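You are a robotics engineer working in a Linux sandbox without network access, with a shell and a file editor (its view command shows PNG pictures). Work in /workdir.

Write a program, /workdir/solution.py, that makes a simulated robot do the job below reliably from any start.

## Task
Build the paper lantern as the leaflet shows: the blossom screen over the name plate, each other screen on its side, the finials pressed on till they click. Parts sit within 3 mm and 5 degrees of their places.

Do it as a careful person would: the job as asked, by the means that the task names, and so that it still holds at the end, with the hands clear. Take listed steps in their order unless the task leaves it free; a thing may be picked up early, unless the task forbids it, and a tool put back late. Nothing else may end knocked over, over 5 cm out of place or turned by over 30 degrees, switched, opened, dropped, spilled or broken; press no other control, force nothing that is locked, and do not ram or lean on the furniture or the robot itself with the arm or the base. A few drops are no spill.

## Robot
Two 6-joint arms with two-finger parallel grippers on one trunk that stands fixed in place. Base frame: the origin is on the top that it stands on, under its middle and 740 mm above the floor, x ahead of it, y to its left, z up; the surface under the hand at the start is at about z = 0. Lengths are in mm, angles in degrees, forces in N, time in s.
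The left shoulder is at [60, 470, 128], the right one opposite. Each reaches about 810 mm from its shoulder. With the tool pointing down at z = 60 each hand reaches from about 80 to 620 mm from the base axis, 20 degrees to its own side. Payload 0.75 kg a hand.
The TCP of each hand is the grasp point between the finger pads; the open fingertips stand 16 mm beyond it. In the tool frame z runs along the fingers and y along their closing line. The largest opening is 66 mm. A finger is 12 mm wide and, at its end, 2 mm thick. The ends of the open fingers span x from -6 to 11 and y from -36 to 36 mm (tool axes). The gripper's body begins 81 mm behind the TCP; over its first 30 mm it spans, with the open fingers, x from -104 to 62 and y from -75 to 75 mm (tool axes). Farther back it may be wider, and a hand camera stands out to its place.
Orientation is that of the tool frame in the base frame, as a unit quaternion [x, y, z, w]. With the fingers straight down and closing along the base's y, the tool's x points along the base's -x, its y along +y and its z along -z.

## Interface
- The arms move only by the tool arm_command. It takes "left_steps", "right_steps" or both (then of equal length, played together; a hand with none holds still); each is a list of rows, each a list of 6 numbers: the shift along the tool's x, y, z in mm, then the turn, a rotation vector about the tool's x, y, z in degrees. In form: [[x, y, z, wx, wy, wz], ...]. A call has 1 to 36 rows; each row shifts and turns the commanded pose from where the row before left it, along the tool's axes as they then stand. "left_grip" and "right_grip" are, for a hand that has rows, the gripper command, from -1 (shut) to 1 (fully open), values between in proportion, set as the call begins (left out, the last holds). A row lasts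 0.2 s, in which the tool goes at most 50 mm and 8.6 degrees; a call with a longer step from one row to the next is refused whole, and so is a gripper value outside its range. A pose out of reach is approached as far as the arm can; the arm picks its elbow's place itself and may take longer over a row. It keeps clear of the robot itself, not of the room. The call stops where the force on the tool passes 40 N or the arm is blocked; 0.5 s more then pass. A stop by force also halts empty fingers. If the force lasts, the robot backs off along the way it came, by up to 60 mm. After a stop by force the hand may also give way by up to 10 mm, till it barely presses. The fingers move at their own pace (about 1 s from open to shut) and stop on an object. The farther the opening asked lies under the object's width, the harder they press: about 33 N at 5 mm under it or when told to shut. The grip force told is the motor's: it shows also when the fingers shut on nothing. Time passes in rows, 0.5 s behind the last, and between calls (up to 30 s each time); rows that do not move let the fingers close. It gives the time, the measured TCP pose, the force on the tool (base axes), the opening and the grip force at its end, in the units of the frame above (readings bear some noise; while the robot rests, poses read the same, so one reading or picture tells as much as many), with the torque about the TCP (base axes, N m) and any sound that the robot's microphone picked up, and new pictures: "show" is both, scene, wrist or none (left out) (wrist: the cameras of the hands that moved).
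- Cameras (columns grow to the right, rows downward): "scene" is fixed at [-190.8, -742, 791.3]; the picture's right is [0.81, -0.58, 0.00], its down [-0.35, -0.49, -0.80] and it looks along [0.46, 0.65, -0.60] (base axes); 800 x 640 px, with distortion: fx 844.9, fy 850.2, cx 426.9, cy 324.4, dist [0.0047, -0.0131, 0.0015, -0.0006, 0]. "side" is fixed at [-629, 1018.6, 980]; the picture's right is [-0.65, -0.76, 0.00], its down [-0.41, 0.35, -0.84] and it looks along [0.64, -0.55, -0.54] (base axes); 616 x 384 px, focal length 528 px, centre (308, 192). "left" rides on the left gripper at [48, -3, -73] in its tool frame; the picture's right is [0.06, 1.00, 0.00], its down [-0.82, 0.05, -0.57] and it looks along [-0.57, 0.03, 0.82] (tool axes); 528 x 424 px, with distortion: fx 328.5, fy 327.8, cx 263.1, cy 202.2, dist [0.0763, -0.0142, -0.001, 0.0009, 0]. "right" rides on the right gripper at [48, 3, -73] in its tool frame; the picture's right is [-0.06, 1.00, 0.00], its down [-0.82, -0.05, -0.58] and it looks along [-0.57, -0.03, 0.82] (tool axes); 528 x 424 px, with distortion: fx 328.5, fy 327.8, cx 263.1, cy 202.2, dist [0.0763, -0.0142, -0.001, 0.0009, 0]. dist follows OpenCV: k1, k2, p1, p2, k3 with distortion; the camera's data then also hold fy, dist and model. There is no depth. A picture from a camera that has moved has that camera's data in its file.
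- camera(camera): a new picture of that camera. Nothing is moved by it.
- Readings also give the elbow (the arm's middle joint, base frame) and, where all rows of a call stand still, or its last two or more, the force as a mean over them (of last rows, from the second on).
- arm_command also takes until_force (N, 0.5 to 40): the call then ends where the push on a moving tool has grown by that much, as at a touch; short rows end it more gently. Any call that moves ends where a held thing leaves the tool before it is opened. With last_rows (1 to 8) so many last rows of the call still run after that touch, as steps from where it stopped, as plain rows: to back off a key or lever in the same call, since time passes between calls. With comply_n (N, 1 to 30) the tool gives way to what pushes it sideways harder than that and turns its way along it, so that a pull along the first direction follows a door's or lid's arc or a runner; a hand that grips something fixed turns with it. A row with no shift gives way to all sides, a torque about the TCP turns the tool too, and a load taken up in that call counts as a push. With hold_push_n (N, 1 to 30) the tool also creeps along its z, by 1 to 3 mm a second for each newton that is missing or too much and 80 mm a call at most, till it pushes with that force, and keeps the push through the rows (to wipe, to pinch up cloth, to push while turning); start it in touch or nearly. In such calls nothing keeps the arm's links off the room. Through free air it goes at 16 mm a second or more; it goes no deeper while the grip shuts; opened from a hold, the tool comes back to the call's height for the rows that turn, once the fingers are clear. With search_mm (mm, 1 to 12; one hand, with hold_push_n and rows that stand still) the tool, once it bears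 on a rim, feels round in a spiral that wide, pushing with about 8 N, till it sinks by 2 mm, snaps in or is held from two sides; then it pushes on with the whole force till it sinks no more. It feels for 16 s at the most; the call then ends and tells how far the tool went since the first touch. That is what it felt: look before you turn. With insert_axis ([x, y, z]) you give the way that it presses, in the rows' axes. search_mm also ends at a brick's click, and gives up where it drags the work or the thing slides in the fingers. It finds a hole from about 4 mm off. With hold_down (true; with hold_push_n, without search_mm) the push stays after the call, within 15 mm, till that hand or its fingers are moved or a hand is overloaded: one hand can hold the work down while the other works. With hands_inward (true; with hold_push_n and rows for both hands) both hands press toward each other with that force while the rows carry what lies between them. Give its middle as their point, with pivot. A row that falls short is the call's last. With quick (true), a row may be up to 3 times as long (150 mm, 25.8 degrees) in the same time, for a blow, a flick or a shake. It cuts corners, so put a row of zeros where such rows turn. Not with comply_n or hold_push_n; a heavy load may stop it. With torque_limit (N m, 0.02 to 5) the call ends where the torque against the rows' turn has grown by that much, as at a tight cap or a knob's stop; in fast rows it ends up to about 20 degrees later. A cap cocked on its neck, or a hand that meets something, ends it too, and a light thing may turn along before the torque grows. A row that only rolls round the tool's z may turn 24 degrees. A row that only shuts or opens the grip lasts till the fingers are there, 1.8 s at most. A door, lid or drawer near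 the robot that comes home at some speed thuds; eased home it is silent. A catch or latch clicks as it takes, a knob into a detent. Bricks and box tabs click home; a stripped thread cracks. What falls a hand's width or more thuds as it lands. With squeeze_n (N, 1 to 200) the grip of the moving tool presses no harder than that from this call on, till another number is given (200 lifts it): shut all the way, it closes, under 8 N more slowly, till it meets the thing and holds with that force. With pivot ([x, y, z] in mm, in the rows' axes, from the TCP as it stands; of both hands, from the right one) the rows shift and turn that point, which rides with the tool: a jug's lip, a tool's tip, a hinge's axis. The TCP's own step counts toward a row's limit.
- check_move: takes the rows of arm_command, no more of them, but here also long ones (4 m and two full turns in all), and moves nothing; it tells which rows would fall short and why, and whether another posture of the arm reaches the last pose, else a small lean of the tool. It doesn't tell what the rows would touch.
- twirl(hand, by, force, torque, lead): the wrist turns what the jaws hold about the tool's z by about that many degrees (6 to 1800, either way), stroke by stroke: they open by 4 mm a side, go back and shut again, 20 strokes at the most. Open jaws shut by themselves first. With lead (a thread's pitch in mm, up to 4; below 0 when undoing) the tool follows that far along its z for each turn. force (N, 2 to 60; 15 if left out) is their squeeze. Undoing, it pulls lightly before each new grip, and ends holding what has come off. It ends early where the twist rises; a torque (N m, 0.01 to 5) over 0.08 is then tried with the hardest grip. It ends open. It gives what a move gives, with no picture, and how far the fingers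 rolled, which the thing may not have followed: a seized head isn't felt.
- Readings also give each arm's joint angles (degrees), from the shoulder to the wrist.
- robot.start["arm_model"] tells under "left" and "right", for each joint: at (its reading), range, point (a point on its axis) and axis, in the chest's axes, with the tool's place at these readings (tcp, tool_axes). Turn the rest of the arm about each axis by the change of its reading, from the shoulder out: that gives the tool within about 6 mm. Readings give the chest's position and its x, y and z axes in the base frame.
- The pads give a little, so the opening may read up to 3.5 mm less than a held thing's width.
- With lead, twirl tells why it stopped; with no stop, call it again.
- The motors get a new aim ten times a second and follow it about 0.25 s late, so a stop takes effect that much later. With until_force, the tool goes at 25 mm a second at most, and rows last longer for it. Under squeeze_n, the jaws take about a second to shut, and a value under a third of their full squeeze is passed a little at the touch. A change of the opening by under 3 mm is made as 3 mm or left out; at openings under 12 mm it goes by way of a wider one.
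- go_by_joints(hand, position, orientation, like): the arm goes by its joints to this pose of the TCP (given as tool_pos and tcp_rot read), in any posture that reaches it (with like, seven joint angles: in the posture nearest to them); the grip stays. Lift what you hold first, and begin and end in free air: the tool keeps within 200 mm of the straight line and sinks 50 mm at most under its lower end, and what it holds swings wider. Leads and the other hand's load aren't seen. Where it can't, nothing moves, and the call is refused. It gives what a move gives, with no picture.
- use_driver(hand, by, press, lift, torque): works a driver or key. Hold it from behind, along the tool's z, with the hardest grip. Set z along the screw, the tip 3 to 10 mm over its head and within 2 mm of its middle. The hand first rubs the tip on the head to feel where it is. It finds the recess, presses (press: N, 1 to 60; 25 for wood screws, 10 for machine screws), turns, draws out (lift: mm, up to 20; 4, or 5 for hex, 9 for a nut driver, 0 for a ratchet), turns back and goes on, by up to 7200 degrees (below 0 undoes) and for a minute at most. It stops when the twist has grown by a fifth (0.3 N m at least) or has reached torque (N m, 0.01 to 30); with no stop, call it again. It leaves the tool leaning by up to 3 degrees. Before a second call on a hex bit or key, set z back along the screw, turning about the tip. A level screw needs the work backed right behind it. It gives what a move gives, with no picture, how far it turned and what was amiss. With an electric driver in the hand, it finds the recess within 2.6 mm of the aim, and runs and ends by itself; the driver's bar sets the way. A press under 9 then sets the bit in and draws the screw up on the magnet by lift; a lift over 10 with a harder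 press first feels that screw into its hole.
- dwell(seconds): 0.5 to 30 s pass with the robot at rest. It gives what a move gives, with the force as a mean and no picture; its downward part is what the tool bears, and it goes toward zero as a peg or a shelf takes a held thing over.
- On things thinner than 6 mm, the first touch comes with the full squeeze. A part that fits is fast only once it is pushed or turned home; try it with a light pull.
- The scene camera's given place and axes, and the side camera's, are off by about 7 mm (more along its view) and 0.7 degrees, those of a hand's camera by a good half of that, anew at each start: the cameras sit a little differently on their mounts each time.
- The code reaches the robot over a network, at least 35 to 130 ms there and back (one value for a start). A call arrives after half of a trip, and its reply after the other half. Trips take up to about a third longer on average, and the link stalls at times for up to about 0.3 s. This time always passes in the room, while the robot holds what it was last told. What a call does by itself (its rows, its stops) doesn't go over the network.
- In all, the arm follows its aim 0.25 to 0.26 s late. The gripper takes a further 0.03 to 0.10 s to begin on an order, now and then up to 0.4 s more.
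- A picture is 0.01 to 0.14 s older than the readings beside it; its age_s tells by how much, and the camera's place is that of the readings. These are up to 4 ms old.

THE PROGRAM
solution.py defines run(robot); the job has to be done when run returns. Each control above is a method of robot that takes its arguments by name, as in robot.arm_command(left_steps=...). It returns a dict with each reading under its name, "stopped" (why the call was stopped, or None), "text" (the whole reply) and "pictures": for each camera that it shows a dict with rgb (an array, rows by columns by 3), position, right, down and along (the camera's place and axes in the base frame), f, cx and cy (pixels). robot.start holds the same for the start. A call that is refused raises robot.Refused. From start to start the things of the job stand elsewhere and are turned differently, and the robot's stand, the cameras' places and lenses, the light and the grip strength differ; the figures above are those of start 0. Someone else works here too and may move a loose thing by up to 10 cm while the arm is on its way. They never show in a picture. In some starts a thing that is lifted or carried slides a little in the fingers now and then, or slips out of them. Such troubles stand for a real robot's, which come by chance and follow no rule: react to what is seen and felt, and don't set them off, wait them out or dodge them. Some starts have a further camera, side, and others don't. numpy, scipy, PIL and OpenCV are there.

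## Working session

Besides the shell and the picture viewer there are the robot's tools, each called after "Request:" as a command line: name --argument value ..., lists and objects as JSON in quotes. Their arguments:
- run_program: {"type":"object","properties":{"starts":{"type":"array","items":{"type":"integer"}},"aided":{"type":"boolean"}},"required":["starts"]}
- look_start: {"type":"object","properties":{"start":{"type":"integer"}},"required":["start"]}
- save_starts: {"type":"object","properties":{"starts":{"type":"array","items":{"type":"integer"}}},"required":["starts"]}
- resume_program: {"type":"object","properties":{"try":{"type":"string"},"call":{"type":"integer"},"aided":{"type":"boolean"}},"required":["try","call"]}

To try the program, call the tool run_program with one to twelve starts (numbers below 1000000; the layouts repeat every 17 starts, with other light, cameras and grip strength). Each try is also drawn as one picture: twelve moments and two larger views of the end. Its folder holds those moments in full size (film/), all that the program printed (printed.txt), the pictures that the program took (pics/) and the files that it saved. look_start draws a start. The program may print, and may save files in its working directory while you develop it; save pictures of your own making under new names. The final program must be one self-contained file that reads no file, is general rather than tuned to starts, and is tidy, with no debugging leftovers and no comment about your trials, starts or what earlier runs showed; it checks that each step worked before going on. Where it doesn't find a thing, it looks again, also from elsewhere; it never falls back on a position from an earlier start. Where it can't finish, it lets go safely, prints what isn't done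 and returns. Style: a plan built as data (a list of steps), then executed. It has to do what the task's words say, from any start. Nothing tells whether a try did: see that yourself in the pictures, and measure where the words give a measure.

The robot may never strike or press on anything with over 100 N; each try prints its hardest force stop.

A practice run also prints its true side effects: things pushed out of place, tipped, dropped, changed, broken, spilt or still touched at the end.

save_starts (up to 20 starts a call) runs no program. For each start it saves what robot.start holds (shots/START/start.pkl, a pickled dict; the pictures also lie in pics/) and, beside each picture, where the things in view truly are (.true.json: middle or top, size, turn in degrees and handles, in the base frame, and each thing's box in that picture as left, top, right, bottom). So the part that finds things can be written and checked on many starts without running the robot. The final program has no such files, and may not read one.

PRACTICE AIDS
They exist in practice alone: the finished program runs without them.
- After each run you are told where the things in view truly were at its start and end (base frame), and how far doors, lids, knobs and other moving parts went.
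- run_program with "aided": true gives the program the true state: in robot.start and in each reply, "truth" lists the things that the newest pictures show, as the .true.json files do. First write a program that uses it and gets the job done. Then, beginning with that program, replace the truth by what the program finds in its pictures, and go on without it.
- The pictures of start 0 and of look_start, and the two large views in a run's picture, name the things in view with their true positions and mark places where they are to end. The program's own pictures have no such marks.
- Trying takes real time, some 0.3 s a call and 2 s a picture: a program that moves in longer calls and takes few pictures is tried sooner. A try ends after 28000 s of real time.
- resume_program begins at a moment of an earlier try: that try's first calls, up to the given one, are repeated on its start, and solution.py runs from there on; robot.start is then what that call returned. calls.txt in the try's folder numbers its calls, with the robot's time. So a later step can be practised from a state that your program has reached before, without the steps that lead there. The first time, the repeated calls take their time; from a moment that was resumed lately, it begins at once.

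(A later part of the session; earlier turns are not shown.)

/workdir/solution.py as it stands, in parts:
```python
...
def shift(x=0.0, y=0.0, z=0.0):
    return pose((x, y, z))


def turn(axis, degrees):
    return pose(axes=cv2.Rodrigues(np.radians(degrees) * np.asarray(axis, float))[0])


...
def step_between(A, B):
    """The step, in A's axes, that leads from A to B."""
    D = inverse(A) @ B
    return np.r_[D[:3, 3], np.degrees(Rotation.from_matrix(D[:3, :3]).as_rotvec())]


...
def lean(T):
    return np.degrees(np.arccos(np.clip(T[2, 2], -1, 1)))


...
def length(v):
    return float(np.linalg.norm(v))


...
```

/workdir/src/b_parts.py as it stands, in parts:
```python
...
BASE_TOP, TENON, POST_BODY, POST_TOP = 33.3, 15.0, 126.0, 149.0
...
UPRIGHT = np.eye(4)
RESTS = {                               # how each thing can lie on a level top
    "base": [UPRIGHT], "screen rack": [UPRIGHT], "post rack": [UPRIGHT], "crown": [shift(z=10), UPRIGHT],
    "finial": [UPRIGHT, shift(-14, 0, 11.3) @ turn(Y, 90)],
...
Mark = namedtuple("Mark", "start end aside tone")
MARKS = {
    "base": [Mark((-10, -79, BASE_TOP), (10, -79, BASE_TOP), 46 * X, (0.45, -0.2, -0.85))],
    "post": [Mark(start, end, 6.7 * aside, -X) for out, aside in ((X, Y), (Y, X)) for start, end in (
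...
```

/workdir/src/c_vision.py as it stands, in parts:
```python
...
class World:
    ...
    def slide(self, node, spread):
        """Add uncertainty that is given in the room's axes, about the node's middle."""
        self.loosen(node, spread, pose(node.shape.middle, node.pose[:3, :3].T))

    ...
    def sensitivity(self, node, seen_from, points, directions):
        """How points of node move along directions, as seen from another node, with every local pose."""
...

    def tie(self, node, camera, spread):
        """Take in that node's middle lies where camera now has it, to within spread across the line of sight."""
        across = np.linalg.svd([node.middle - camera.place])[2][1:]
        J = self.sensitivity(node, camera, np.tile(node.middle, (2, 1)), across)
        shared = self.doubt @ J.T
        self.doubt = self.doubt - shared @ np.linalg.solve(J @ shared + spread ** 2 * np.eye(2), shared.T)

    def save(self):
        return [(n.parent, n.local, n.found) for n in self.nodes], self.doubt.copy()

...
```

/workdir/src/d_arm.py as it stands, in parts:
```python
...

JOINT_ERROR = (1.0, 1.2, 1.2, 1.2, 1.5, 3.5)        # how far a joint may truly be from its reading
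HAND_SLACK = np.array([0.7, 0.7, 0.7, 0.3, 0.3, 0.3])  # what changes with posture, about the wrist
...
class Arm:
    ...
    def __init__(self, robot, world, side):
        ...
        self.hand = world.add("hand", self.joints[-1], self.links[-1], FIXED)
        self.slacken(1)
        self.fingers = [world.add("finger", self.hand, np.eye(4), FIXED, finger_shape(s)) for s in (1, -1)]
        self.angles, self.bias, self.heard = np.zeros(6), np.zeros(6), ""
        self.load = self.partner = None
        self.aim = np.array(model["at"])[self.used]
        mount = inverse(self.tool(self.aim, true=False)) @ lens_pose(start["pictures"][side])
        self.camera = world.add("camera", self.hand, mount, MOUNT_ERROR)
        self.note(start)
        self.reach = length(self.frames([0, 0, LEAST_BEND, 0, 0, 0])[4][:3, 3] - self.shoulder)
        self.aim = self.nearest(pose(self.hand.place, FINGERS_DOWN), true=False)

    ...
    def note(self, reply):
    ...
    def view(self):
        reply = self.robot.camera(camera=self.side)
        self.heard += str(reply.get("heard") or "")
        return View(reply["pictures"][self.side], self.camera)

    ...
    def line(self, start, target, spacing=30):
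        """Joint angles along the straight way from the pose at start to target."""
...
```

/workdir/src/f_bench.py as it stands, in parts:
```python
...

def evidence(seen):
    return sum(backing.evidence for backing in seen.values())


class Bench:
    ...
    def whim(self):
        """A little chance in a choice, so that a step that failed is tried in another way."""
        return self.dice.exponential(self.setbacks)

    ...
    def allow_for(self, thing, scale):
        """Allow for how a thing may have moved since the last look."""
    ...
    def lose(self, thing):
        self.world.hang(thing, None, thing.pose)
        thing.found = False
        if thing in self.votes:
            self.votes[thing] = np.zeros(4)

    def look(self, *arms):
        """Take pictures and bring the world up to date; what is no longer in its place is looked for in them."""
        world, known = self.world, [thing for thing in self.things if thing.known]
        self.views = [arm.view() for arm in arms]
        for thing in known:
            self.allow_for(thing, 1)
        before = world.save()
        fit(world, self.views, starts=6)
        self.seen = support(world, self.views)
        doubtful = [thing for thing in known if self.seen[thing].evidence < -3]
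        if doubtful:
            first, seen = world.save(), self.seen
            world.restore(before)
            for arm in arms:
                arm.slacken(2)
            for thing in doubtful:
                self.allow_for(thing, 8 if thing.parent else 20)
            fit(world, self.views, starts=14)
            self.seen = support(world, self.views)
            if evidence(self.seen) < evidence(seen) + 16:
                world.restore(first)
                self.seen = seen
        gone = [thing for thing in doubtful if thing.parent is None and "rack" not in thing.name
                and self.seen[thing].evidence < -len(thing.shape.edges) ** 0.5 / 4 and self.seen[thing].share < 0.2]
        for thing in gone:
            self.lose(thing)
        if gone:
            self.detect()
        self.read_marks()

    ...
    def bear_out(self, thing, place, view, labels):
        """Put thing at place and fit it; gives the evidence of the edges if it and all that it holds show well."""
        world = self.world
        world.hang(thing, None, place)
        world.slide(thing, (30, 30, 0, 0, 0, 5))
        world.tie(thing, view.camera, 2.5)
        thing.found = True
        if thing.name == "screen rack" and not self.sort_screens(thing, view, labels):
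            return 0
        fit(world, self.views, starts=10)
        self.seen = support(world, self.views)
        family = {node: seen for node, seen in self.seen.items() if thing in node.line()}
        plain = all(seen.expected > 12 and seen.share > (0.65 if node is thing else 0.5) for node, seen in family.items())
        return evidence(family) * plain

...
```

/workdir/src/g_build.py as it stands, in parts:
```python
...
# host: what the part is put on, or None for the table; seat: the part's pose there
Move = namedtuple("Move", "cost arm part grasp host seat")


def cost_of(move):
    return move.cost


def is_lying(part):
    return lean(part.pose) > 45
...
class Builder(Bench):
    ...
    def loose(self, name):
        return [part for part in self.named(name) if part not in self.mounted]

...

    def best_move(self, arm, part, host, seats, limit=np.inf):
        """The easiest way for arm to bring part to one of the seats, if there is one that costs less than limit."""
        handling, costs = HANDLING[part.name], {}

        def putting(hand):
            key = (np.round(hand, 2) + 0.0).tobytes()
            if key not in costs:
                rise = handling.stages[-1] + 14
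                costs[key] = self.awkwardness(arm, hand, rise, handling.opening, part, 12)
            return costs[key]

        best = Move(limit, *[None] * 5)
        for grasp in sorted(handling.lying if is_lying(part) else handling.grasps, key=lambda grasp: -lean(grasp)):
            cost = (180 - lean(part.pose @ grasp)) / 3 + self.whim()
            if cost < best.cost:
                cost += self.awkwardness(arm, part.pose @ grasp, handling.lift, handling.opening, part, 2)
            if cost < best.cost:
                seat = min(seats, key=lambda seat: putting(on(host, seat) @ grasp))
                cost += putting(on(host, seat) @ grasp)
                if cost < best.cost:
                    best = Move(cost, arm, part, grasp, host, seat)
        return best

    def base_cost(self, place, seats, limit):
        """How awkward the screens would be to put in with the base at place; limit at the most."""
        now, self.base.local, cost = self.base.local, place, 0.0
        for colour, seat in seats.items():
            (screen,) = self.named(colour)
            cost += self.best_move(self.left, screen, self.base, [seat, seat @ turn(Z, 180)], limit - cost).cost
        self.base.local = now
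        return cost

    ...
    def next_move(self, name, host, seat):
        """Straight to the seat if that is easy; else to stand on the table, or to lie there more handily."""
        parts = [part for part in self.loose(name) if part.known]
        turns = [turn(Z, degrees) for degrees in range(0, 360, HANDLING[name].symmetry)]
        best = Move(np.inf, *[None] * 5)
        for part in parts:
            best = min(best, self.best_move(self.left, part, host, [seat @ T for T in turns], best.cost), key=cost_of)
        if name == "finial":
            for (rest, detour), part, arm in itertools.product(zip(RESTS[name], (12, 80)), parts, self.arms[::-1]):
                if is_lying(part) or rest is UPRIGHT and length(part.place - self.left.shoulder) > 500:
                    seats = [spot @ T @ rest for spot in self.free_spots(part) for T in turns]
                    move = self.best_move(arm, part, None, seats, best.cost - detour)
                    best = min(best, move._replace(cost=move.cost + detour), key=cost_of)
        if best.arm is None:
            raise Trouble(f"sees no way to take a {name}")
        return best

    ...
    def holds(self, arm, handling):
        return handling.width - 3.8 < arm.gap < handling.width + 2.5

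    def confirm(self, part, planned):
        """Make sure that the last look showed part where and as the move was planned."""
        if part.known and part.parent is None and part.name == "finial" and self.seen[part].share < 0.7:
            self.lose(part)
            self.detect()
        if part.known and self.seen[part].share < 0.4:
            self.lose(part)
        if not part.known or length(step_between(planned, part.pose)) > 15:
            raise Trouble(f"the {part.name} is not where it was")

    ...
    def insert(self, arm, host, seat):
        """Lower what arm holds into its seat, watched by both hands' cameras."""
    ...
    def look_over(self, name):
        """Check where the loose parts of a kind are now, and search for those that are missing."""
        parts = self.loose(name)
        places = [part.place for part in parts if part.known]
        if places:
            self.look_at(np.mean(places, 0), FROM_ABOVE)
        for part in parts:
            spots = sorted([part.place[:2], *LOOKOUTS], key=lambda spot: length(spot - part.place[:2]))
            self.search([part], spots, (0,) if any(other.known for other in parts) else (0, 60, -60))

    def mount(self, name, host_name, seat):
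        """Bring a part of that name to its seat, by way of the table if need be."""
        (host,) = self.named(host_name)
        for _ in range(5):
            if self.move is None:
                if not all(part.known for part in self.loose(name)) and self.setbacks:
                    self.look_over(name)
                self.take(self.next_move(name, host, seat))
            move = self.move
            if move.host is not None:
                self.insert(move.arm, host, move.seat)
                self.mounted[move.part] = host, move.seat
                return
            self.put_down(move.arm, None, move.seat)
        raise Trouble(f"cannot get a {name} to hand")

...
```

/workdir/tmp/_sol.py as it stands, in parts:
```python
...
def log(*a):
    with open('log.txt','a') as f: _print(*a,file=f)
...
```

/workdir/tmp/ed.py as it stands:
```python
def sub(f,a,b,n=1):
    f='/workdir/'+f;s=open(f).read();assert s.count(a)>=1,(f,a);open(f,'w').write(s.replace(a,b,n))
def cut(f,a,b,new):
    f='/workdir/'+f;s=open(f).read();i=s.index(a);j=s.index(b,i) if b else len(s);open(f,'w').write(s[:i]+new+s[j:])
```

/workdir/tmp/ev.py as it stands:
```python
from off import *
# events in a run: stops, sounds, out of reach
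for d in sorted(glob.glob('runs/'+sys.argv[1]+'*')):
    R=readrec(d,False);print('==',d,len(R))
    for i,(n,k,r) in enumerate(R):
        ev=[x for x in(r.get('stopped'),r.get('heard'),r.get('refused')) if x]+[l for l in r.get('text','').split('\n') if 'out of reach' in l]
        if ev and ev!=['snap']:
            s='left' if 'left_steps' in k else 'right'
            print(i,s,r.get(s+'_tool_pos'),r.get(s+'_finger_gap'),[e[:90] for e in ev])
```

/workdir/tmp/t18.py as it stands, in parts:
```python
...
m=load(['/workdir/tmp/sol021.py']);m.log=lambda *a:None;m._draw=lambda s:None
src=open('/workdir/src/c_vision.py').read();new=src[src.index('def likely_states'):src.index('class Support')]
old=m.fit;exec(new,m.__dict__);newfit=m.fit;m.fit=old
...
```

View /workdir/tmp/a.png

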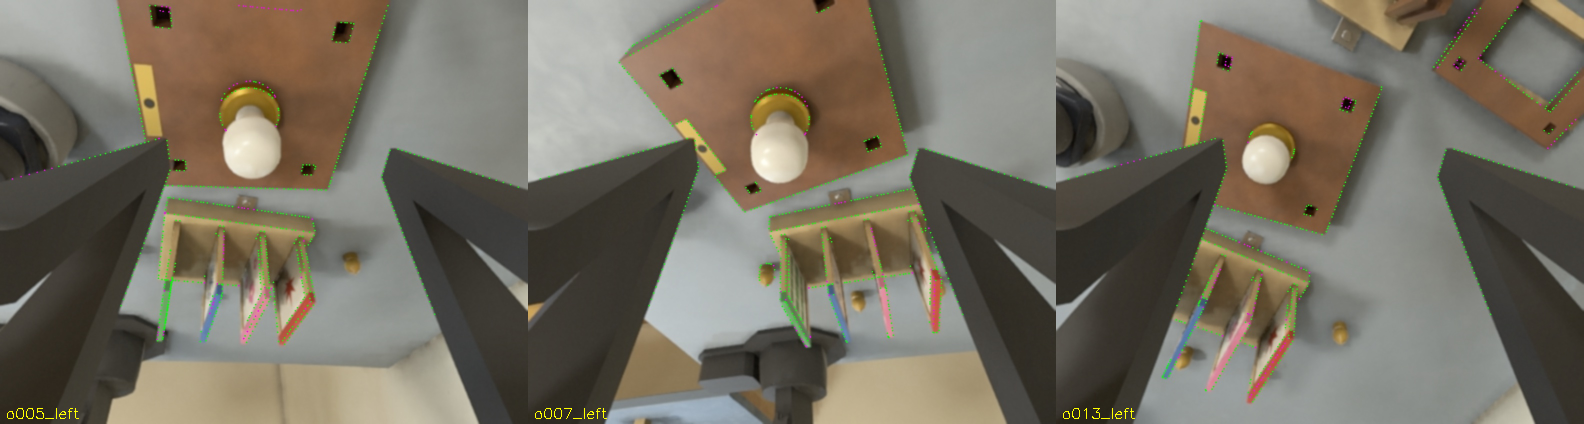

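```bash
cd /workdir && python3 - <<'E'
import sys;sys.path.insert(0,'tmp')
from ed import *
sub('src/b_parts.py','''    "base": [Mark((-10, -79, BASE_TOP), (10, -79, BASE_TOP), 46 * X, (0.45, -0.2, -0.85))],''','''    "base": [Mark((x, -79, BASE_TOP), (2.5 * x, -79, BASE_TOP), 12 * Y, (0.45, -0.2, -0.85)) for x in (-10, 10)],''')
sub('src/b_parts.py','"crown": [shift(z=10), UPRIGHT],','"crown": [shift(z=10)],')
cut('src/c_vision.py','    def tie(','    def save(','''    def tie(self, node, seen_from, point, directions, spread):
        """Take in that a point of node lies where it is now thought to, to within spread along directions."""
        J = self.sensitivity(node, seen_from, np.tile(point, (len(directions), 1)), directions)
        shared = self.doubt @ J.T
        self.doubt = self.doubt - shared @ np.linalg.solve(J @ shared + spread ** 2 * np.eye(len(J)), shared.T)

''')
sub('src/d_arm.py','JOINT_ERROR = (1.0, 1.2, 1.2, 1.2, 1.5, 3.5) ','JOINT_ERROR = (1.5, 1.2, 1.2, 3.0, 1.8, 3.5) ')
sub('src/d_arm.py','''        self.note(start)
''','''        self.note(start)
        world.tie(self.hand, None, self.hand.place, np.eye(3), 6)
''')
sub('src/f_bench.py','''        world.slide(thing, (30, 30, 0, 0, 0, 5))
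        world.tie(thing, view.camera, 2.5)''','''        world.slide(thing, (30, 30, 3 * (thing is self.crown), 0, 0, 5))
        world.tie(thing, view.camera, thing.middle, np.linalg.svd([thing.middle - view.camera.place])[2][1:], 2.5)''')
sub('src/f_bench.py','''def evidence(seen):
    return sum(backing.evidence for backing in seen.values())''','''def evidence(seen, thing=None):
    """What the edges say for the whole world, or for a thing and all that it holds."""
    return sum(backing.evidence for node, backing in seen.items() if thing in (None, *node.line()))''')
sub('src/f_bench.py','''        family = {node: seen for node, seen in self.seen.items() if thing in node.line()}
        plain = all(seen.expected > 12 and seen.share > (0.65 if node is thing else 0.5) for node, seen in family.items())
        return evidence(family) * plain''','''        return evidence(self.seen, thing) * all(seen.expected > 12 and seen.share > (0.65 if node is thing else 0.5)
                                                for node, seen in self.seen.items() if thing in node.line())''')
sub('src/f_bench.py','doubtful = [thing for thing in known if self.seen[thing].evidence < -3]','doubtful = [thing for thing in known if evidence(self.seen, thing) < -7]')
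sub('src/g_build.py','''def cost_of(move):
    return move.cost


''','')
sub('src/g_build.py','''Move = namedtuple("Move", "cost arm part grasp host seat")''','''Move = namedtuple("Move", "cost arm part grasp host seat", defaults=[None] * 5)''')
sub('src/g_build.py','''    def best_move(self, arm, part, host, seats, limit=np.inf):
        """The easiest way for arm to bring part to one of the seats, if there is one that costs less than limit."""''','''    def better_move(self, best, arm, part, host, seats, detour=0):
        """The easiest way for arm to bring part to one of the seats, unless the best move so far is easier."""''')
sub('src/g_build.py','''        best = Move(limit, *[None] * 5)
''','')
sub('src/g_build.py','cost = (180 - lean(part.pose @ grasp)) / 3 + self.whim()','cost = detour + (180 - lean(part.pose @ grasp)) / 3 + self.whim()')
sub('src/g_build.py','cost += self.best_move(self.left, screen, self.base, [seat, seat @ turn(Z, 180)], limit - cost).cost','cost += self.better_move(Move(limit - cost), self.left, screen, self.base, [seat, seat @ turn(Z, 180)]).cost')
sub('src/g_build.py','''        best = Move(np.inf, *[None] * 5)
        for part in parts:
            best = min(best, self.best_move(self.left, part, host, [seat @ T for T in turns], best.cost), key=cost_of)''','''        best = Move(np.inf)
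        for part in parts:
            best = self.better_move(best, self.left, part, host, [seat @ T for T in turns])''')
sub('src/g_build.py','''                    move = self.best_move(arm, part, None, seats, best.cost - detour)
                    best = min(best, move._replace(cost=move.cost + detour), key=cost_of)''','''                    best = self.better_move(best, arm, part, None, seats, detour)''')
sub('src/g_build.py','''        if part.known and self.seen[part].share < 0.4:
            self.lose(part)
        if not part.known or length(step_between(planned, part.pose)) > 15:''','''        unclear = part.known and self.seen[part].share < 0.4
        if unclear and part.parent:
            self.allow_for(part.parent, 25)
        elif unclear:
            self.lose(part)
        if unclear or not part.known or length(step_between(planned, part.pose)) > 15:''')
sub('src/g_build.py','''                if not all(part.known for part in self.loose(name)) and self.setbacks:
''','''                if self.setbacks:
''')
sub('src/g_build.py','places = [part.place for part in parts if part.known]','places = [part.middle for part in parts if part.known]')
E
tmp/mk.sh tmp/dev.py; cp solution.py tmp/sol023.py
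```

```text
(no output)
```

Request:
run_program --starts '[12,11,0,7,9,10]' --aided true

```text
start 12: the program ran to its end; ended at 1564 s after 870 calls; force stops 0; side effects: none; picture: runs/023_start12/film.png
truly, at the start (base frame, mm): lantern base middle [194.0, 72.0, 54.0], turned -80.0 degrees; grooved post middle [185.0, 292.0, 81.0], turned -90.0 degrees; grooved post middle [245.0, 292.0, 81.0], turned 0.0 degrees; grooved post middle [185.0, 237.0, 81.0], turned -90.0 degrees; grooved post middle [245.0, 237.0, 81.0], turned 180.0 degrees; pink blossom screen middle [250.0, -145.0, 59.0], turned -90.0 degrees; green bamboo screen middle [150.0, -145.0, 59.0], turned -90.0 degrees; red leaf screen middle [300.0, -145.0, 59.0], turned -90.0 degrees; blue snowflake screen middle [200.0, -145.0, 59.0], turned -90.0 degrees; crown frame middle [390.0, 285.0, 16.0], turned -93.0 degrees; finial middle [97.0, -182.0, 16.0], turned -170.0 degrees; finial middle [403.0, -147.0, 16.0], turned -177.0 degrees; finial middle [335.0, -282.0, 16.0], turned 159.0 degrees; lantern leaflet middle [593.0, 489.0, 133.0], turned -89.0 degrees
truly, at the end (base frame, mm): lantern base middle [238.0, 85.0, 54.0], turned -82.0 degrees; grooved post middle [312.0, 274.0, 16.0], turned -152.0 degrees; grooved post middle [333.0, -25.0, 34.0], turned -55.0 degrees; grooved post middle [250.0, 252.0, 42.0], turned -101.0 degrees; grooved post middle [376.0, -60.0, 143.0], turned 92.0 degrees; pink blossom screen middle [346.0, 172.0, 33.0], turned -75.0 degrees; green bamboo screen middle [461.0, 130.0, 9.0], turned -11.0 degrees; blue snowflake screen middle [263.0, 227.0, 32.0], turned 28.0 degrees; crown frame middle [387.0, 35.0, 101.0],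 turned 141.0 degrees; finial middle [97.0, -182.0, 16.0], turned -170.0 degrees; finial middle [304.0, 42.0, 65.0], turned 73.0 degrees; finial middle [347.0, 7.0, 177.0], turned -159.0 degrees; finial middle [125.0, 349.0, 11.0], turned -145.0 degrees; lantern leaflet middle [593.0, 489.0, 133.0], turned -89.0 degrees
press on a finial at corner 3: the finial is not home
press on a finial at corner 3: the finial does not go in
press on a finial at corner 3: cannot find the base
press on a finial at corner 3: cannot find the base
press on a finial at corner 3: cannot find the base
Not done: press on a finial at corner 3; look over the finials; press on a finial at corner 4; check the lantern

start 11: the program ran to its end; ended at 1531 s after 992 calls; force stops 0; side effects: none; picture: runs/023_start11/film.png
truly, at the start (base frame, mm): lantern base middle [211.0, 52.0, 54.0], turned -87.0 degrees; grooved post middle [185.0, 292.0, 81.0], turned -90.0 degrees; grooved post middle [245.0, 292.0, 81.0], turned 0.0 degrees; grooved post middle [185.0, 237.0, 81.0], turned -90.0 degrees; grooved post middle [245.0, 237.0, 81.0], turned 180.0 degrees; pink blossom screen middle [250.0, -145.0, 59.0], turned -90.0 degrees; green bamboo screen middle [150.0, -145.0, 59.0], turned -90.0 degrees; red leaf screen middle [300.0, -145.0, 59.0], turned -90.0 degrees; blue snowflake screen middle [200.0, -145.0, 59.0], turned -90.0 degrees; crown frame middle [391.0, 254.0, 16.0], turned -86.0 degrees; finial middle [328.0, -251.0, 16.0], turned -154.0 degrees; finial middle [143.0, -364.0, 16.0], turned -163.0 degrees; finial middle [389.0, -146.0, 16.0], turned 165.0 degrees; finial middle [179.0, -274.0, 16.0], turned 170.0 degrees
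truly, at the end (base frame, mm): lantern base middle [252.0, 52.0, 54.0], turned -85.0 degrees; grooved post middle [308.0, 119.0, 93.0], turned -175.0 degrees; grooved post middle [195.0, -15.0, 93.0], turned 5.0 degrees; grooved post middle [185.0, 109.0, 93.0], turned -85.0 degrees; grooved post middle [319.0, -5.0, 93.0], turned 95.0 degrees; pink blossom screen middle [190.0, 47.0, 88.0], turned -85.0 degrees; green bamboo screen middle [257.0, -10.0, 88.0], turned 4.0 degrees; red leaf screen middle [313.0, 57.0, 88.0], turned -85.0 degrees; blue snowflake screen middle [246.0, 114.0, 88.0], turned 5.0 degrees; crown frame middle [251.0, 52.0, 150.0], turned -175.0 degrees; finial middle [198.0, 9.0, 167.0], turned 174.0 degrees; finial middle [143.0, -364.0, 16.0], turned -163.0 degrees; finial middle [185.0, 109.0, 172.0], turned -52.0 degrees; finial middle [308.0, 118.0, 172.0], turned 13.0 degrees; lantern leaflet middle [609.0, 490.0, 133.0], turned -90.0 degrees
set a post at corner 3: the post does not go in
slide in the red screen: the red is not home
slide in the red screen: the red does not go in
press on a finial at corner 1: the finial is not home
press on a finial at corner 2: the right arm did not get through: out of reach
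press on a finial at corner 2: the finial is not where it was
press on a finial at corner 2: the finial is not home
press on a finial at corner 2: the finial is not home
press on a finial at corner 3: the finial is not home
press on a finial at corner 3: the finial is not home
press on a finial at corner 3: the finial is not where it was
press on a finial at corner 3: the finial is not where it was
press on a finial at corner 3: the finial is not where it was
Not done: press on a finial at corner 3; look over the finials; press on a finial at corner 4; check the lantern

start 0: the program ran to its end; ended at 2054 s after 1105 calls; force stops 0; side effects: none; picture: runs/023_start0/film.png
truly, at the start (base frame, mm): lantern base middle [178.0, 100.0, 54.0], turned -102.0 degrees; grooved post middle [185.0, 343.0, 81.0], turned -90.0 degrees; grooved post middle [245.0, 342.0, 81.0], turned 0.0 degrees; grooved post middle [185.0, 288.0, 81.0], turned -90.0 degrees; grooved post middle [245.0, 288.0, 81.0], turned 180.0 degrees; pink blossom screen middle [250.0, -95.0, 59.0], turned -90.0 degrees; green bamboo screen middle [150.0, -95.0, 59.0], turned -90.0 degrees; red leaf screen middle [300.0, -95.0, 59.0], turned -90.0 degrees; blue snowflake screen middle [200.0, -95.0, 59.0], turned -90.0 degrees; crown frame middle [376.0, 335.0, 16.0], turned -68.0 degrees; finial middle [84.0, -111.0, 16.0], turned 144.0 degrees; finial middle [92.0, -251.0, 16.0], turned 173.0 degrees; finial middle [188.0, -207.0, 16.0], turned 150.0 degrees; finial middle [174.0, -292.0, 16.0], turned 179.0 degrees
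truly, at the end (base frame, mm): lantern base middle [178.0, 100.0, 54.0], turned -102.0 degrees; grooved post middle [252.0, 148.0, 93.0], turned 168.0 degrees; grooved post middle [131.0, 174.0, 93.0], turned -102.0 degrees; grooved post middle [104.0, 53.0, 93.0], turned -12.0 degrees; grooved post middle [226.0, 27.0, 93.0], turned 78.0 degrees; pink blossom screen middle [117.0, 114.0, 88.0], turned -102.0 degrees; green bamboo screen middle [165.0, 40.0, 88.0], turned 168.0 degrees; red leaf screen middle [239.0, 88.0, 88.0], turned -102.0 degrees; blue snowflake screen middle [192.0, 161.0, 88.0], turned 168.0 degrees; crown frame middle [178.0, 101.0, 150.0], turned 168.0 degrees; finial middle [84.0, -111.0, 16.0], turned 144.0 degrees; finial middle [385.0, 28.0, 16.0], turned -126.0 degrees; finial middle [131.0, 174.0, 172.0], turned 71.0 degrees; finial middle [252.0, 148.0, 172.0], turned -165.0 degrees; lantern leaflet middle [609.0, 540.0, 133.0], turned -90.0 degrees
set a post at corner 2: the post does not go in
press on a finial at corner 3: cannot get a finial to hand
press on a finial at corner 3: cannot get a finial to hand
press on a finial at corner 3: cannot get a finial to hand
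press on a finial at corner 3: cannot get a finial to hand
press on a finial at corner 3: cannot get a finial to hand
Not done: press on a finial at corner 3; look over the finials; press on a finial at corner 4; check the lantern

start 7: the program ran to its end; ended at 1689 s after 929 calls; force stops 0; side effects: none; picture: runs/023_start7/film.png
truly, at the start (base frame, mm): lantern base middle [168.0, 132.0, 54.0], turned -105.0 degrees; grooved post middle [185.0, 343.0, 81.0], turned -90.0 degrees; grooved post middle [245.0, 342.0, 81.0], turned 0.0 degrees; grooved post middle [185.0, 288.0, 81.0], turned -90.0 degrees; grooved post middle [245.0, 288.0, 81.0], turned 180.0 degrees; pink blossom screen middle [250.0, -95.0, 59.0], turned -90.0 degrees; green bamboo screen middle [150.0, -95.0, 59.0], turned -90.0 degrees; red leaf screen middle [300.0, -95.0, 59.0], turned -90.0 degrees; blue snowflake screen middle [200.0, -95.0, 59.0], turned -90.0 degrees; crown frame middle [382.0, 305.0, 16.0], turned -89.0 degrees; finial middle [104.0, -136.0, 16.0], turned -149.0 degrees; finial middle [222.0, -212.0, 16.0], turned -177.0 degrees; finial middle [359.0, -85.0, 16.0], turned -142.0 degrees; finial middle [382.0, -138.0, 16.0], turned 168.0 degrees; lantern leaflet middle [595.0, 536.0, 133.0], turned -87.0 degrees
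truly, at the end (base frame, mm): lantern base middle [168.0, 132.0, 54.0], turned -105.0 degrees; grooved post middle [244.0, 175.0, 93.0], turned 165.0 degrees; grooved post middle [124.0, 208.0, 93.0], turned -105.0 degrees; grooved post middle [91.0, 88.0, 93.0], turned -15.0 degrees; grooved post middle [211.0, 55.0, 93.0], turned 75.0 degrees; pink blossom screen middle [107.0, 148.0, 88.0], turned -105.0 degrees; green bamboo screen middle [151.0, 72.0, 88.0], turned 165.0 degrees; red leaf screen middle [227.0, 116.0, 88.0], turned -105.0 degrees; blue snowflake screen middle [183.0, 192.0, 88.0], turned 165.0 degrees; crown frame middle [167.0, 132.0, 150.0], turned 165.0 degrees; finial middle [104.0, -136.0, 16.0], turned -149.0 degrees; finial middle [352.0, 28.0, 16.0], turned 131.0 degrees; finial middle [124.0, 208.0, 172.0], turned 160.0 degrees; finial middle [411.0, -33.0, 16.0], turned 152.0 degrees; lantern leaflet middle [595.0, 536.0, 133.0], turned -87.0 degrees
press on a finial at corner 2: the finial is not where it was
press on a finial at corner 2: cannot get a finial to hand
press on a finial at corner 2: cannot get a finial to hand
press on a finial at corner 2: cannot get a finial to hand
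press on a finial at corner 2: cannot get a finial to hand
Not done: press on a finial at corner 2; look over the finials; press on a finial at corner 3; look over the finials; press on a finial at corner 4; check the lantern

start 9: the program ran to its end; ended at 1111 s after 681 calls; force stops 0; side effects: none; picture: runs/023_start9/film.png
truly, at the start (base frame, mm): lantern base middle [190.0, 139.0, 54.0], turned -83.0 degrees; grooved post middle [185.0, 342.0, 81.0], turned -90.0 degrees; grooved post middle [245.0, 342.0, 81.0], turned 0.0 degrees; grooved post middle [185.0, 287.0, 81.0], turned -90.0 degrees; grooved post middle [245.0, 287.0, 81.0], turned 180.0 degrees; pink blossom screen middle [250.0, -95.0, 59.0], turned -90.0 degrees; green bamboo screen middle [150.0, -95.0, 59.0], turned -90.0 degrees; red leaf screen middle [300.0, -95.0, 59.0], turned -90.0 degrees; blue snowflake screen middle [200.0, -95.0, 59.0], turned -90.0 degrees; crown frame middle [395.0, 320.0, 16.0], turned -90.0 degrees; finial middle [119.0, -186.0, 16.0], turned 161.0 degrees; finial middle [103.0, -286.0, 16.0], turned -152.0 degrees; finial middle [359.0, -86.0, 16.0], turned -158.0 degrees; finial middle [389.0, -251.0, 16.0], turned -173.0 degrees; lantern leaflet middle [596.0, 534.0, 133.0], turned -88.0 degrees
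truly, at the end (base frame, mm): lantern base middle [190.0, 139.0, 54.0], turned -83.0 degrees; grooved post middle [245.0, 208.0, 93.0], turned -172.0 degrees; grooved post middle [128.0, 145.0, 114.0], turned -59.0 degrees; grooved post middle [184.0, 30.0, 91.0], turned 26.0 degrees; grooved post middle [296.0, 88.0, 91.0], turned 119.0 degrees; pink blossom screen middle [158.0, 85.0, 95.0], turned -64.0 degrees; green bamboo screen middle [239.0, 59.0, 88.0], turned -153.0 degrees; red leaf screen middle [256.0, 142.0, 88.0], turned -83.0 degrees; blue snowflake screen middle [184.0, 184.0, 88.0], turned -156.0 degrees; crown frame middle [217.0, 105.0, 159.0], turned -154.0 degrees; finial middle [301.0, 76.0, 170.0], turned 114.0 degrees; finial middle [189.0, 19.0, 169.0], turned 123.0 degrees; finial middle [359.0, -86.0, 16.0], turned -158.0 degrees; finial middle [136.0, 130.0, 192.0], turned -179.0 degrees; lantern leaflet middle [596.0, 534.0, 133.0], turned -88.0 degrees
press on a finial at corner 1: the finial is not where it was
press on a finial at corner 3: the finial is not home
press on a finial at corner 3: the finial is not home
press on a finial at corner 3: the finial is not where it was
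press on a finial at corner 3: the finial is not where it was
press on a finial at corner 3: the finial is not where it was
Not done: press on a finial at corner 3; look over the finials; press on a finial at corner 4; check the lantern

start 10: the program ran to its end; ended at 1704 s after 969 calls; force stops 0; side effects: none; picture: runs/023_start10/film.png
truly, at the start (base frame, mm): lantern base middle [173.0, 97.0, 54.0], turned -100.0 degrees; grooved post middle [185.0, 342.0, 81.0], turned -90.0 degrees; grooved post middle [245.0, 342.0, 81.0], turned 0.0 degrees; grooved post middle [185.0, 287.0, 81.0], turned -90.0 degrees; grooved post middle [245.0, 287.0, 81.0], turned 180.0 degrees; pink blossom screen middle [250.0, -95.0, 59.0], turned -90.0 degrees; green bamboo screen middle [150.0, -95.0, 59.0], turned -90.0 degrees; red leaf screen middle [300.0, -95.0, 59.0], turned -90.0 degrees; blue snowflake screen middle [200.0, -95.0, 59.0], turned -90.0 degrees; crown frame middle [390.0, 316.0, 16.0], turned -101.0 degrees; finial middle [79.0, -204.0, 16.0], turned -158.0 degrees; finial middle [155.0, -204.0, 16.0], turned -178.0 degrees; finial middle [167.0, -249.0, 16.0], turned -172.0 degrees; finial middle [327.0, -307.0, 16.0], turned -144.0 degrees; lantern leaflet middle [609.0, 540.0, 133.0], turned -90.0 degrees
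truly, at the end (base frame, mm): lantern base middle [173.0, 97.0, 54.0], turned -100.0 degrees; grooved post middle [245.0, 147.0, 93.0], turned 170.0 degrees; grooved post middle [100.0, 47.0, 93.0], turned -10.0 degrees; grooved post middle [122.0, 169.0, 93.0], turned -100.0 degrees; grooved post middle [223.0, 25.0, 93.0], turned 80.0 degrees; pink blossom screen middle [111.0, 108.0, 88.0], turned -100.0 degrees; green bamboo screen middle [161.0, 36.0, 88.0], turned 170.0 degrees; red leaf screen middle [233.0, 86.0, 88.0], turned -100.0 degrees; blue snowflake screen middle [184.0, 158.0, 88.0], turned 170.0 degrees; crown frame middle [172.0, 97.0, 150.0], turned 170.0 degrees; finial middle [79.0, -204.0, 16.0], turned -158.0 degrees; finial middle [122.0, 169.0, 172.0], turned 88.0 degrees; finial middle [167.0, -249.0, 16.0], turned -172.0 degrees; finial middle [380.0, -29.0, 16.0], turned -55.0 degrees; lantern leaflet middle [609.0, 540.0, 133.0], turned -90.0 degrees
press on a finial at corner 2: cannot get a finial to hand
press on a finial at corner 2: cannot get a finial to hand
press on a finial at corner 2: cannot get a finial to hand
press on a finial at corner 2: cannot get a finial to hand
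press on a finial at corner 2: cannot get a finial to hand
Not done: press on a finial at corner 2; look over the finials; press on a finial at corner 3; look over the finials; press on a finial at corner 4; check the lantern
```

```bash
cd /workdir && cat > tmp/lg.sh <<'E'
#!/bin/bash
# lg.sh run from-pattern to-pattern : compact log
awk "/$2/,/$3/" /workdir/runs/$1/log.txt | grep -v -E "match|bear" | sed -E 's/(screen r|post rac):[0-9]+\/[0-9.]+ ?//g' | sed -E "s/(${4:-xxx}):[0-9]+\/[0-9.]+ ?//g; s/ +/ /g" | cut -c1-${W:-170}
E
chmod +x tmp/lg.sh; tmp/lg.sh 023_start9 "=====.*finial at corner 3" "not home" "post|blue|red|pink|green" | head -40; python3 tmp/ev.py 023
```

```text
===== 541 16 press on a finial at corner 3 166
MOVE 541 finial right 19.1 from [ 119.56 -182.97 0. ] tilt 10 to [380. 30. 0.]
look 543 r base:28/0.96 finial:62/0.87
look 545 r base:38/0.82 finial:79/0.82
 closed 549 [-0.3 -0.13 -0.3 0.09 -0.01 0.24] 21.3
look 551 r base:12/1.00 finial:74/0.59
 miss [-166.41 294.48 22.47 0.84 0.38 48.58] inhand [ 0.17 -0.06 0.19 -0.28 0.24 0.09] 21.3 [-0.5 -0.4 -2.2]
look 553 r finial:73/0.59
 miss [-0.98 -0.28 43.52 -0.36 -0.74 -0.22] inhand [ 0.06 -0.08 0.95 -0.43 0.16 0.14] 21.3 [0.3 1.6 1.7]
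look 561 r finial:73/0.92
MOVE 561 finial left 0.2 from [380.12 29.96 0. ] tilt 0 to [258.48 89.16 155.5 ]
look 564 l finial:57/0.81
look 566 l finial:79/0.87
 closed 570 [2.04 0.1 2.49 0.08 0.65 0.07] 20.8
look 572 l finial:88/0.57
 miss [ -72.45 -112.54 -134.73 0.55 -0.42 3.03] inhand [-2.1 0.01 -2.05 -0.04 -0.99 0.05] 20.8 [ 1.2 -1.4 -2.1]
watch right True [258.52 89.16 166.49] [205.34 -74.84 238.68] 51
look 576 lr crown:456/0.89 finial:25/0.60 finial:100/0.70 finial:35/0.86 finial:17/0.71
 miss [-0.7 -1.81 37.69 0.16 -0.58 -0.55] inhand [-2.39 0.06 -1.27 0.17 -0.91 0.14] 20.8 [ 2.6 -3. 0.9]
look 580 lr crown:444/0.87 finial:26/0.62 finial:96/0.66 finial:35/0.91 finial:16/0.62
 miss [ 0.21 -0.24 19.61 -0.04 -0.37 -0.09] inhand [-2.4 0.05 -1.28 0.11 -0.78 0.05] 20.8 [ 2.2 -4.9 2.3]
look 583 lr crown:446/0.85 finial:27/0.59 finial:98/0.66 finial:36/0.89 finial:15/0.53
 miss [-0.18 -0.29 15.71 -0.06 -0.2 -0.04] inhand [-2.45 0.05 -1.21 0.12 -0.72 -0.01] 20.8 [ 2.4 -5.4 1.9]
 pressed 595 True
look 599 lr crown:423/0.91 finial:21/0.76 finial:82/0.87 finial:35/0.80 finial:14/0.50
SITS finial False [ 0.42 0.68 3.32 -0.65 1.15 0.07]
>>> press on a finial at corner 3: the finial is not home
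== runs/023_start0 1106
== runs/023_start10 970
== runs/023_start11 993
670 right [135.6, -355.9, 50.3] 38.0 ['right hand out of reach, approached as far as the arm can: row 3 (row 3: the arm would mee']
== runs/023_start12 871
617 left [333.2, 182.8, 295.8] 20.9 ['pop, thud, thud']
== runs/023_start7 930
== runs/023_start9 682
```

```bash
cd /workdir && for s in 12 11 0 7 9 10; do echo == $s; grep -E "SITS|pressed|>>>" runs/023_start$s/log.txt | sed -E 's/ +/ /g; s/SITS //' | cut -c1-44 | paste -sd'|' | cut -c1-1100; done
```

```text
== 12
post True [-0.36 -0.48 -0.43 0.02 0.06 0.75]|post True [-0.52 0.11 -0.22 0.15 0.05 -0.06]|post True [-0.41 0.04 -0.27 0.21 -0.06 0.13]|post True [-0.13 -0.23 0.55 -0.07 0.01 0.07]|blue True [-0.35 0.67 0.82 0.38 0.18 0.3 ]|red True [ 0.55 0.51 1.24 -0.07 -0.4 0.09]|pink True [ 0.62 -0.41 2.44 -0.02 -0.46 0.04|green True [-0.53 -0.42 0.5 -0.1 0.11 -0.23]|crown True [ 0.61 0.86 -0.85 0.28 0.05 0.08]| pressed 446 True|finial True [-0.08 -0.72 0.45 -0.02 -0.39 0.| pressed 501 True|finial True [ 0.09 -0.77 0.64 0.19 -0.09 0.1| pressed 564 True|finial False [-1.35 -0.16 3.98 0.29 -1.34 -0|>>> press on a finial at corner 3: the finia|>>> press on a finial at corner 3: the finia|>>> press on a finial at corner 3: cannot fi|>>> press on a finial at corner 3: cannot fi|>>> press on a finial at corner 3: cannot fi|>>> Not done: press on a finial at corner 3;
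== 11
post True [ 0.03 -0.39 -0.53 -0.03 0.11 0.46|post True [-0.3 0.18 0.15 0. -0.05 -0.23]|post True [-0.46 -0.17 -0.51 -0.09 -0.04 0.1|>>> set a post at corner 3: the post does no|post True [-0.38 -0.36 -0.01 -0.05 -0.03 -0.|blue True [ 0.46 -1.07 0.8 -0.37 -0.09 0.13]|red False [ 2.72 -0.97 1.54 -0.29 0.28 0.12]|>>> slide in the red screen: the red is not |>>> slide in the red screen: the red does no|red True [ 0.88 -0.49 1.19 -0.37 0.14 -0.08]|pink True [ 1.66 0.35 1.62 -0.04 0.33 -0.19]|green True [ 0.35 -0.1 0.63 0.08 0.07 -0.04]|crown True [ 0.57 0.78 -0.75 0.05 -0.26 -0.0| pressed 619 False|>>> press on a finial at corner 1: the finia| pressed 659 True|finial True [-0.34 0.25 1.17 -0.83 -0.06 -0.|>>> press on a finial at corner 2: the right|>>> press on a finial at corner 2: the finia| pressed 760 False|>>> press on a finial at corner 2: the finia| pressed 803 False|>>> press on a finial at corner 2: the finia| pressed 844 True|finial True [ 0.21 0.12 0.59 -0.8 0.85 0.38]| pressed 911 False|>>> press on a finial at corner 3: the finia| pressed 963 False|>>> press on a finial at co
== 0
post True [-0.06 -0.29 0.11 -0.06 0.07 -0.43|post True [-0.49 -0.13 0.24 -0.05 0. 0.01]|>>> set a post at corner 2: the post does no|post True [-0.25 0.11 0.1 0.11 0.09 0.3 ]|post True [-0.08 -0.16 0.08 0.03 0.2 0.14]|blue True [ 1.01 -1.96 0.61 -0.83 0.05 0.16]|red True [-1.28 -0.57 1.78 -0.2 -0.39 0.21]|pink True [-0.29 -1.51 0.78 -0.33 0.1 -0.06]|green True [ 0.47 -0.72 0.69 -0.17 -0.02 0.1|crown True [-0.28 0.58 -0.85 -0.01 0.24 0.15| pressed 451 True|finial True [-0.34 -1.15 -2.44 0.3 -0.34 -0.| pressed 507 True|finial True [-0.31 -0.47 -2.16 0.39 0.28 -0.|>>> press on a finial at corner 3: cannot ge|>>> press on a finial at corner 3: cannot ge|>>> press on a finial at corner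 3: cannot ge|>>> press on a finial at corner 3: cannot ge|>>> press on a finial at corner 3: cannot ge|>>> Not done: press on a finial at corner 3;
== 7
post True [ 0.08 -0.56 -0.41 -0.06 0.03 -0.0|post True [-0.31 -0.21 0.16 -0.2 -0.01 0.06]|post True [-0.51 0.01 0.07 0.03 0.05 0.25]|post True [-0.34 -0.1 0.04 0.02 0.07 -0.21]|blue True [-0.39 0.66 0.66 0.15 0.03 0.13]|red True [-0.75 0.82 0.89 0.17 0.29 -0. ]|pink True [-0.26 -0.18 0.69 -0.25 -0.03 0.02|green True [-0.72 1.27 0.53 0.5 -0.08 0.13]|crown True [ 0.5 1. -0.83 0.31 0.03 0.13]| pressed 404 True|finial True [-0.14 0.38 0.02 0. 0.4 -0.38]|>>> press on a finial at corner 2: the finia|>>> press on a finial at corner 2: cannot ge|>>> press on a finial at corner 2: cannot ge|>>> press on a finial at corner 2: cannot ge|>>> press on a finial at corner 2: cannot ge|>>> Not done: press on a finial at corner 2;
== 9
post True [-0.03 -0.46 -0.53 0. 0.06 0.08]|post True [-0.36 0.12 -0.29 0.01 -0.06 -0.15|post True [-0.06 0.14 0.32 0.31 0.01 0.12]|post True [-0.33 -0.5 -0.61 -0.08 0.01 -0.03|blue True [ 0.33 -0.67 0.58 -0.12 -0.07 0.18|red True [-1.11 0.28 0.59 0.28 0.01 0.26]|pink True [-0.78 -0.26 1.53 0.1 -0.29 -0.2 ]|green True [ 1.12 -0.39 0.37 0.2 -0.03 0.13]|crown True [ 0.34 -0.6 -1.16 0.31 0.27 0.01]|>>> press on a finial at corner 1: the finia| pressed 477 True|finial True [-0.13 0.66 0.29 -0.61 0. -0.24]| pressed 534 True|finial True [ 0.07 -0.8 0.29 -0.22 0.47 -0.1| pressed 595 True|finial False [ 0.42 0.68 3.32 -0.65 1.15 0.0|>>> press on a finial at corner 3: the finia| pressed 651 False|>>> press on a finial at corner 3: the finia|>>> press on a finial at corner 3: the finia|>>> press on a finial at corner 3: the finia|>>> press on a finial at corner 3: the finia|>>> Not done: press on a finial at corner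 3;
== 10
post True [-0.04 -0.13 -0.3 -0.05 -0.07 0.04|post True [-0.05 0.18 -0.08 0.04 -0.1 0.14]|post True [ 0.01 -0.33 0.15 0.12 0.01 0.22]|post True [-0.5 0.03 0.25 0.05 0.15 0.14]|blue True [ 0.19 -1.19 0.62 -0.42 -0. 0.09]|red True [ 0.34 -0.46 1.06 -0.1 -0.45 0.22]|pink True [-0.08 -0.06 0.62 0.04 0.12 -0.08]|green True [0.3 0.16 0.47 0.32 0.03 0.22]|crown True [ 0.38 0.52 -0.86 0.21 -0.03 0.12| pressed 413 True|finial True [-0.25 -0.03 0.64 -0.27 0.24 0.1|>>> press on a finial at corner 2: cannot ge|>>> press on a finial at corner 2: cannot ge|>>> press on a finial at corner 2: cannot ge|>>> press on a finial at corner 2: cannot ge|>>> press on a finial at corner 2: cannot ge|>>> Not done: press on a finial at corner 2;
```

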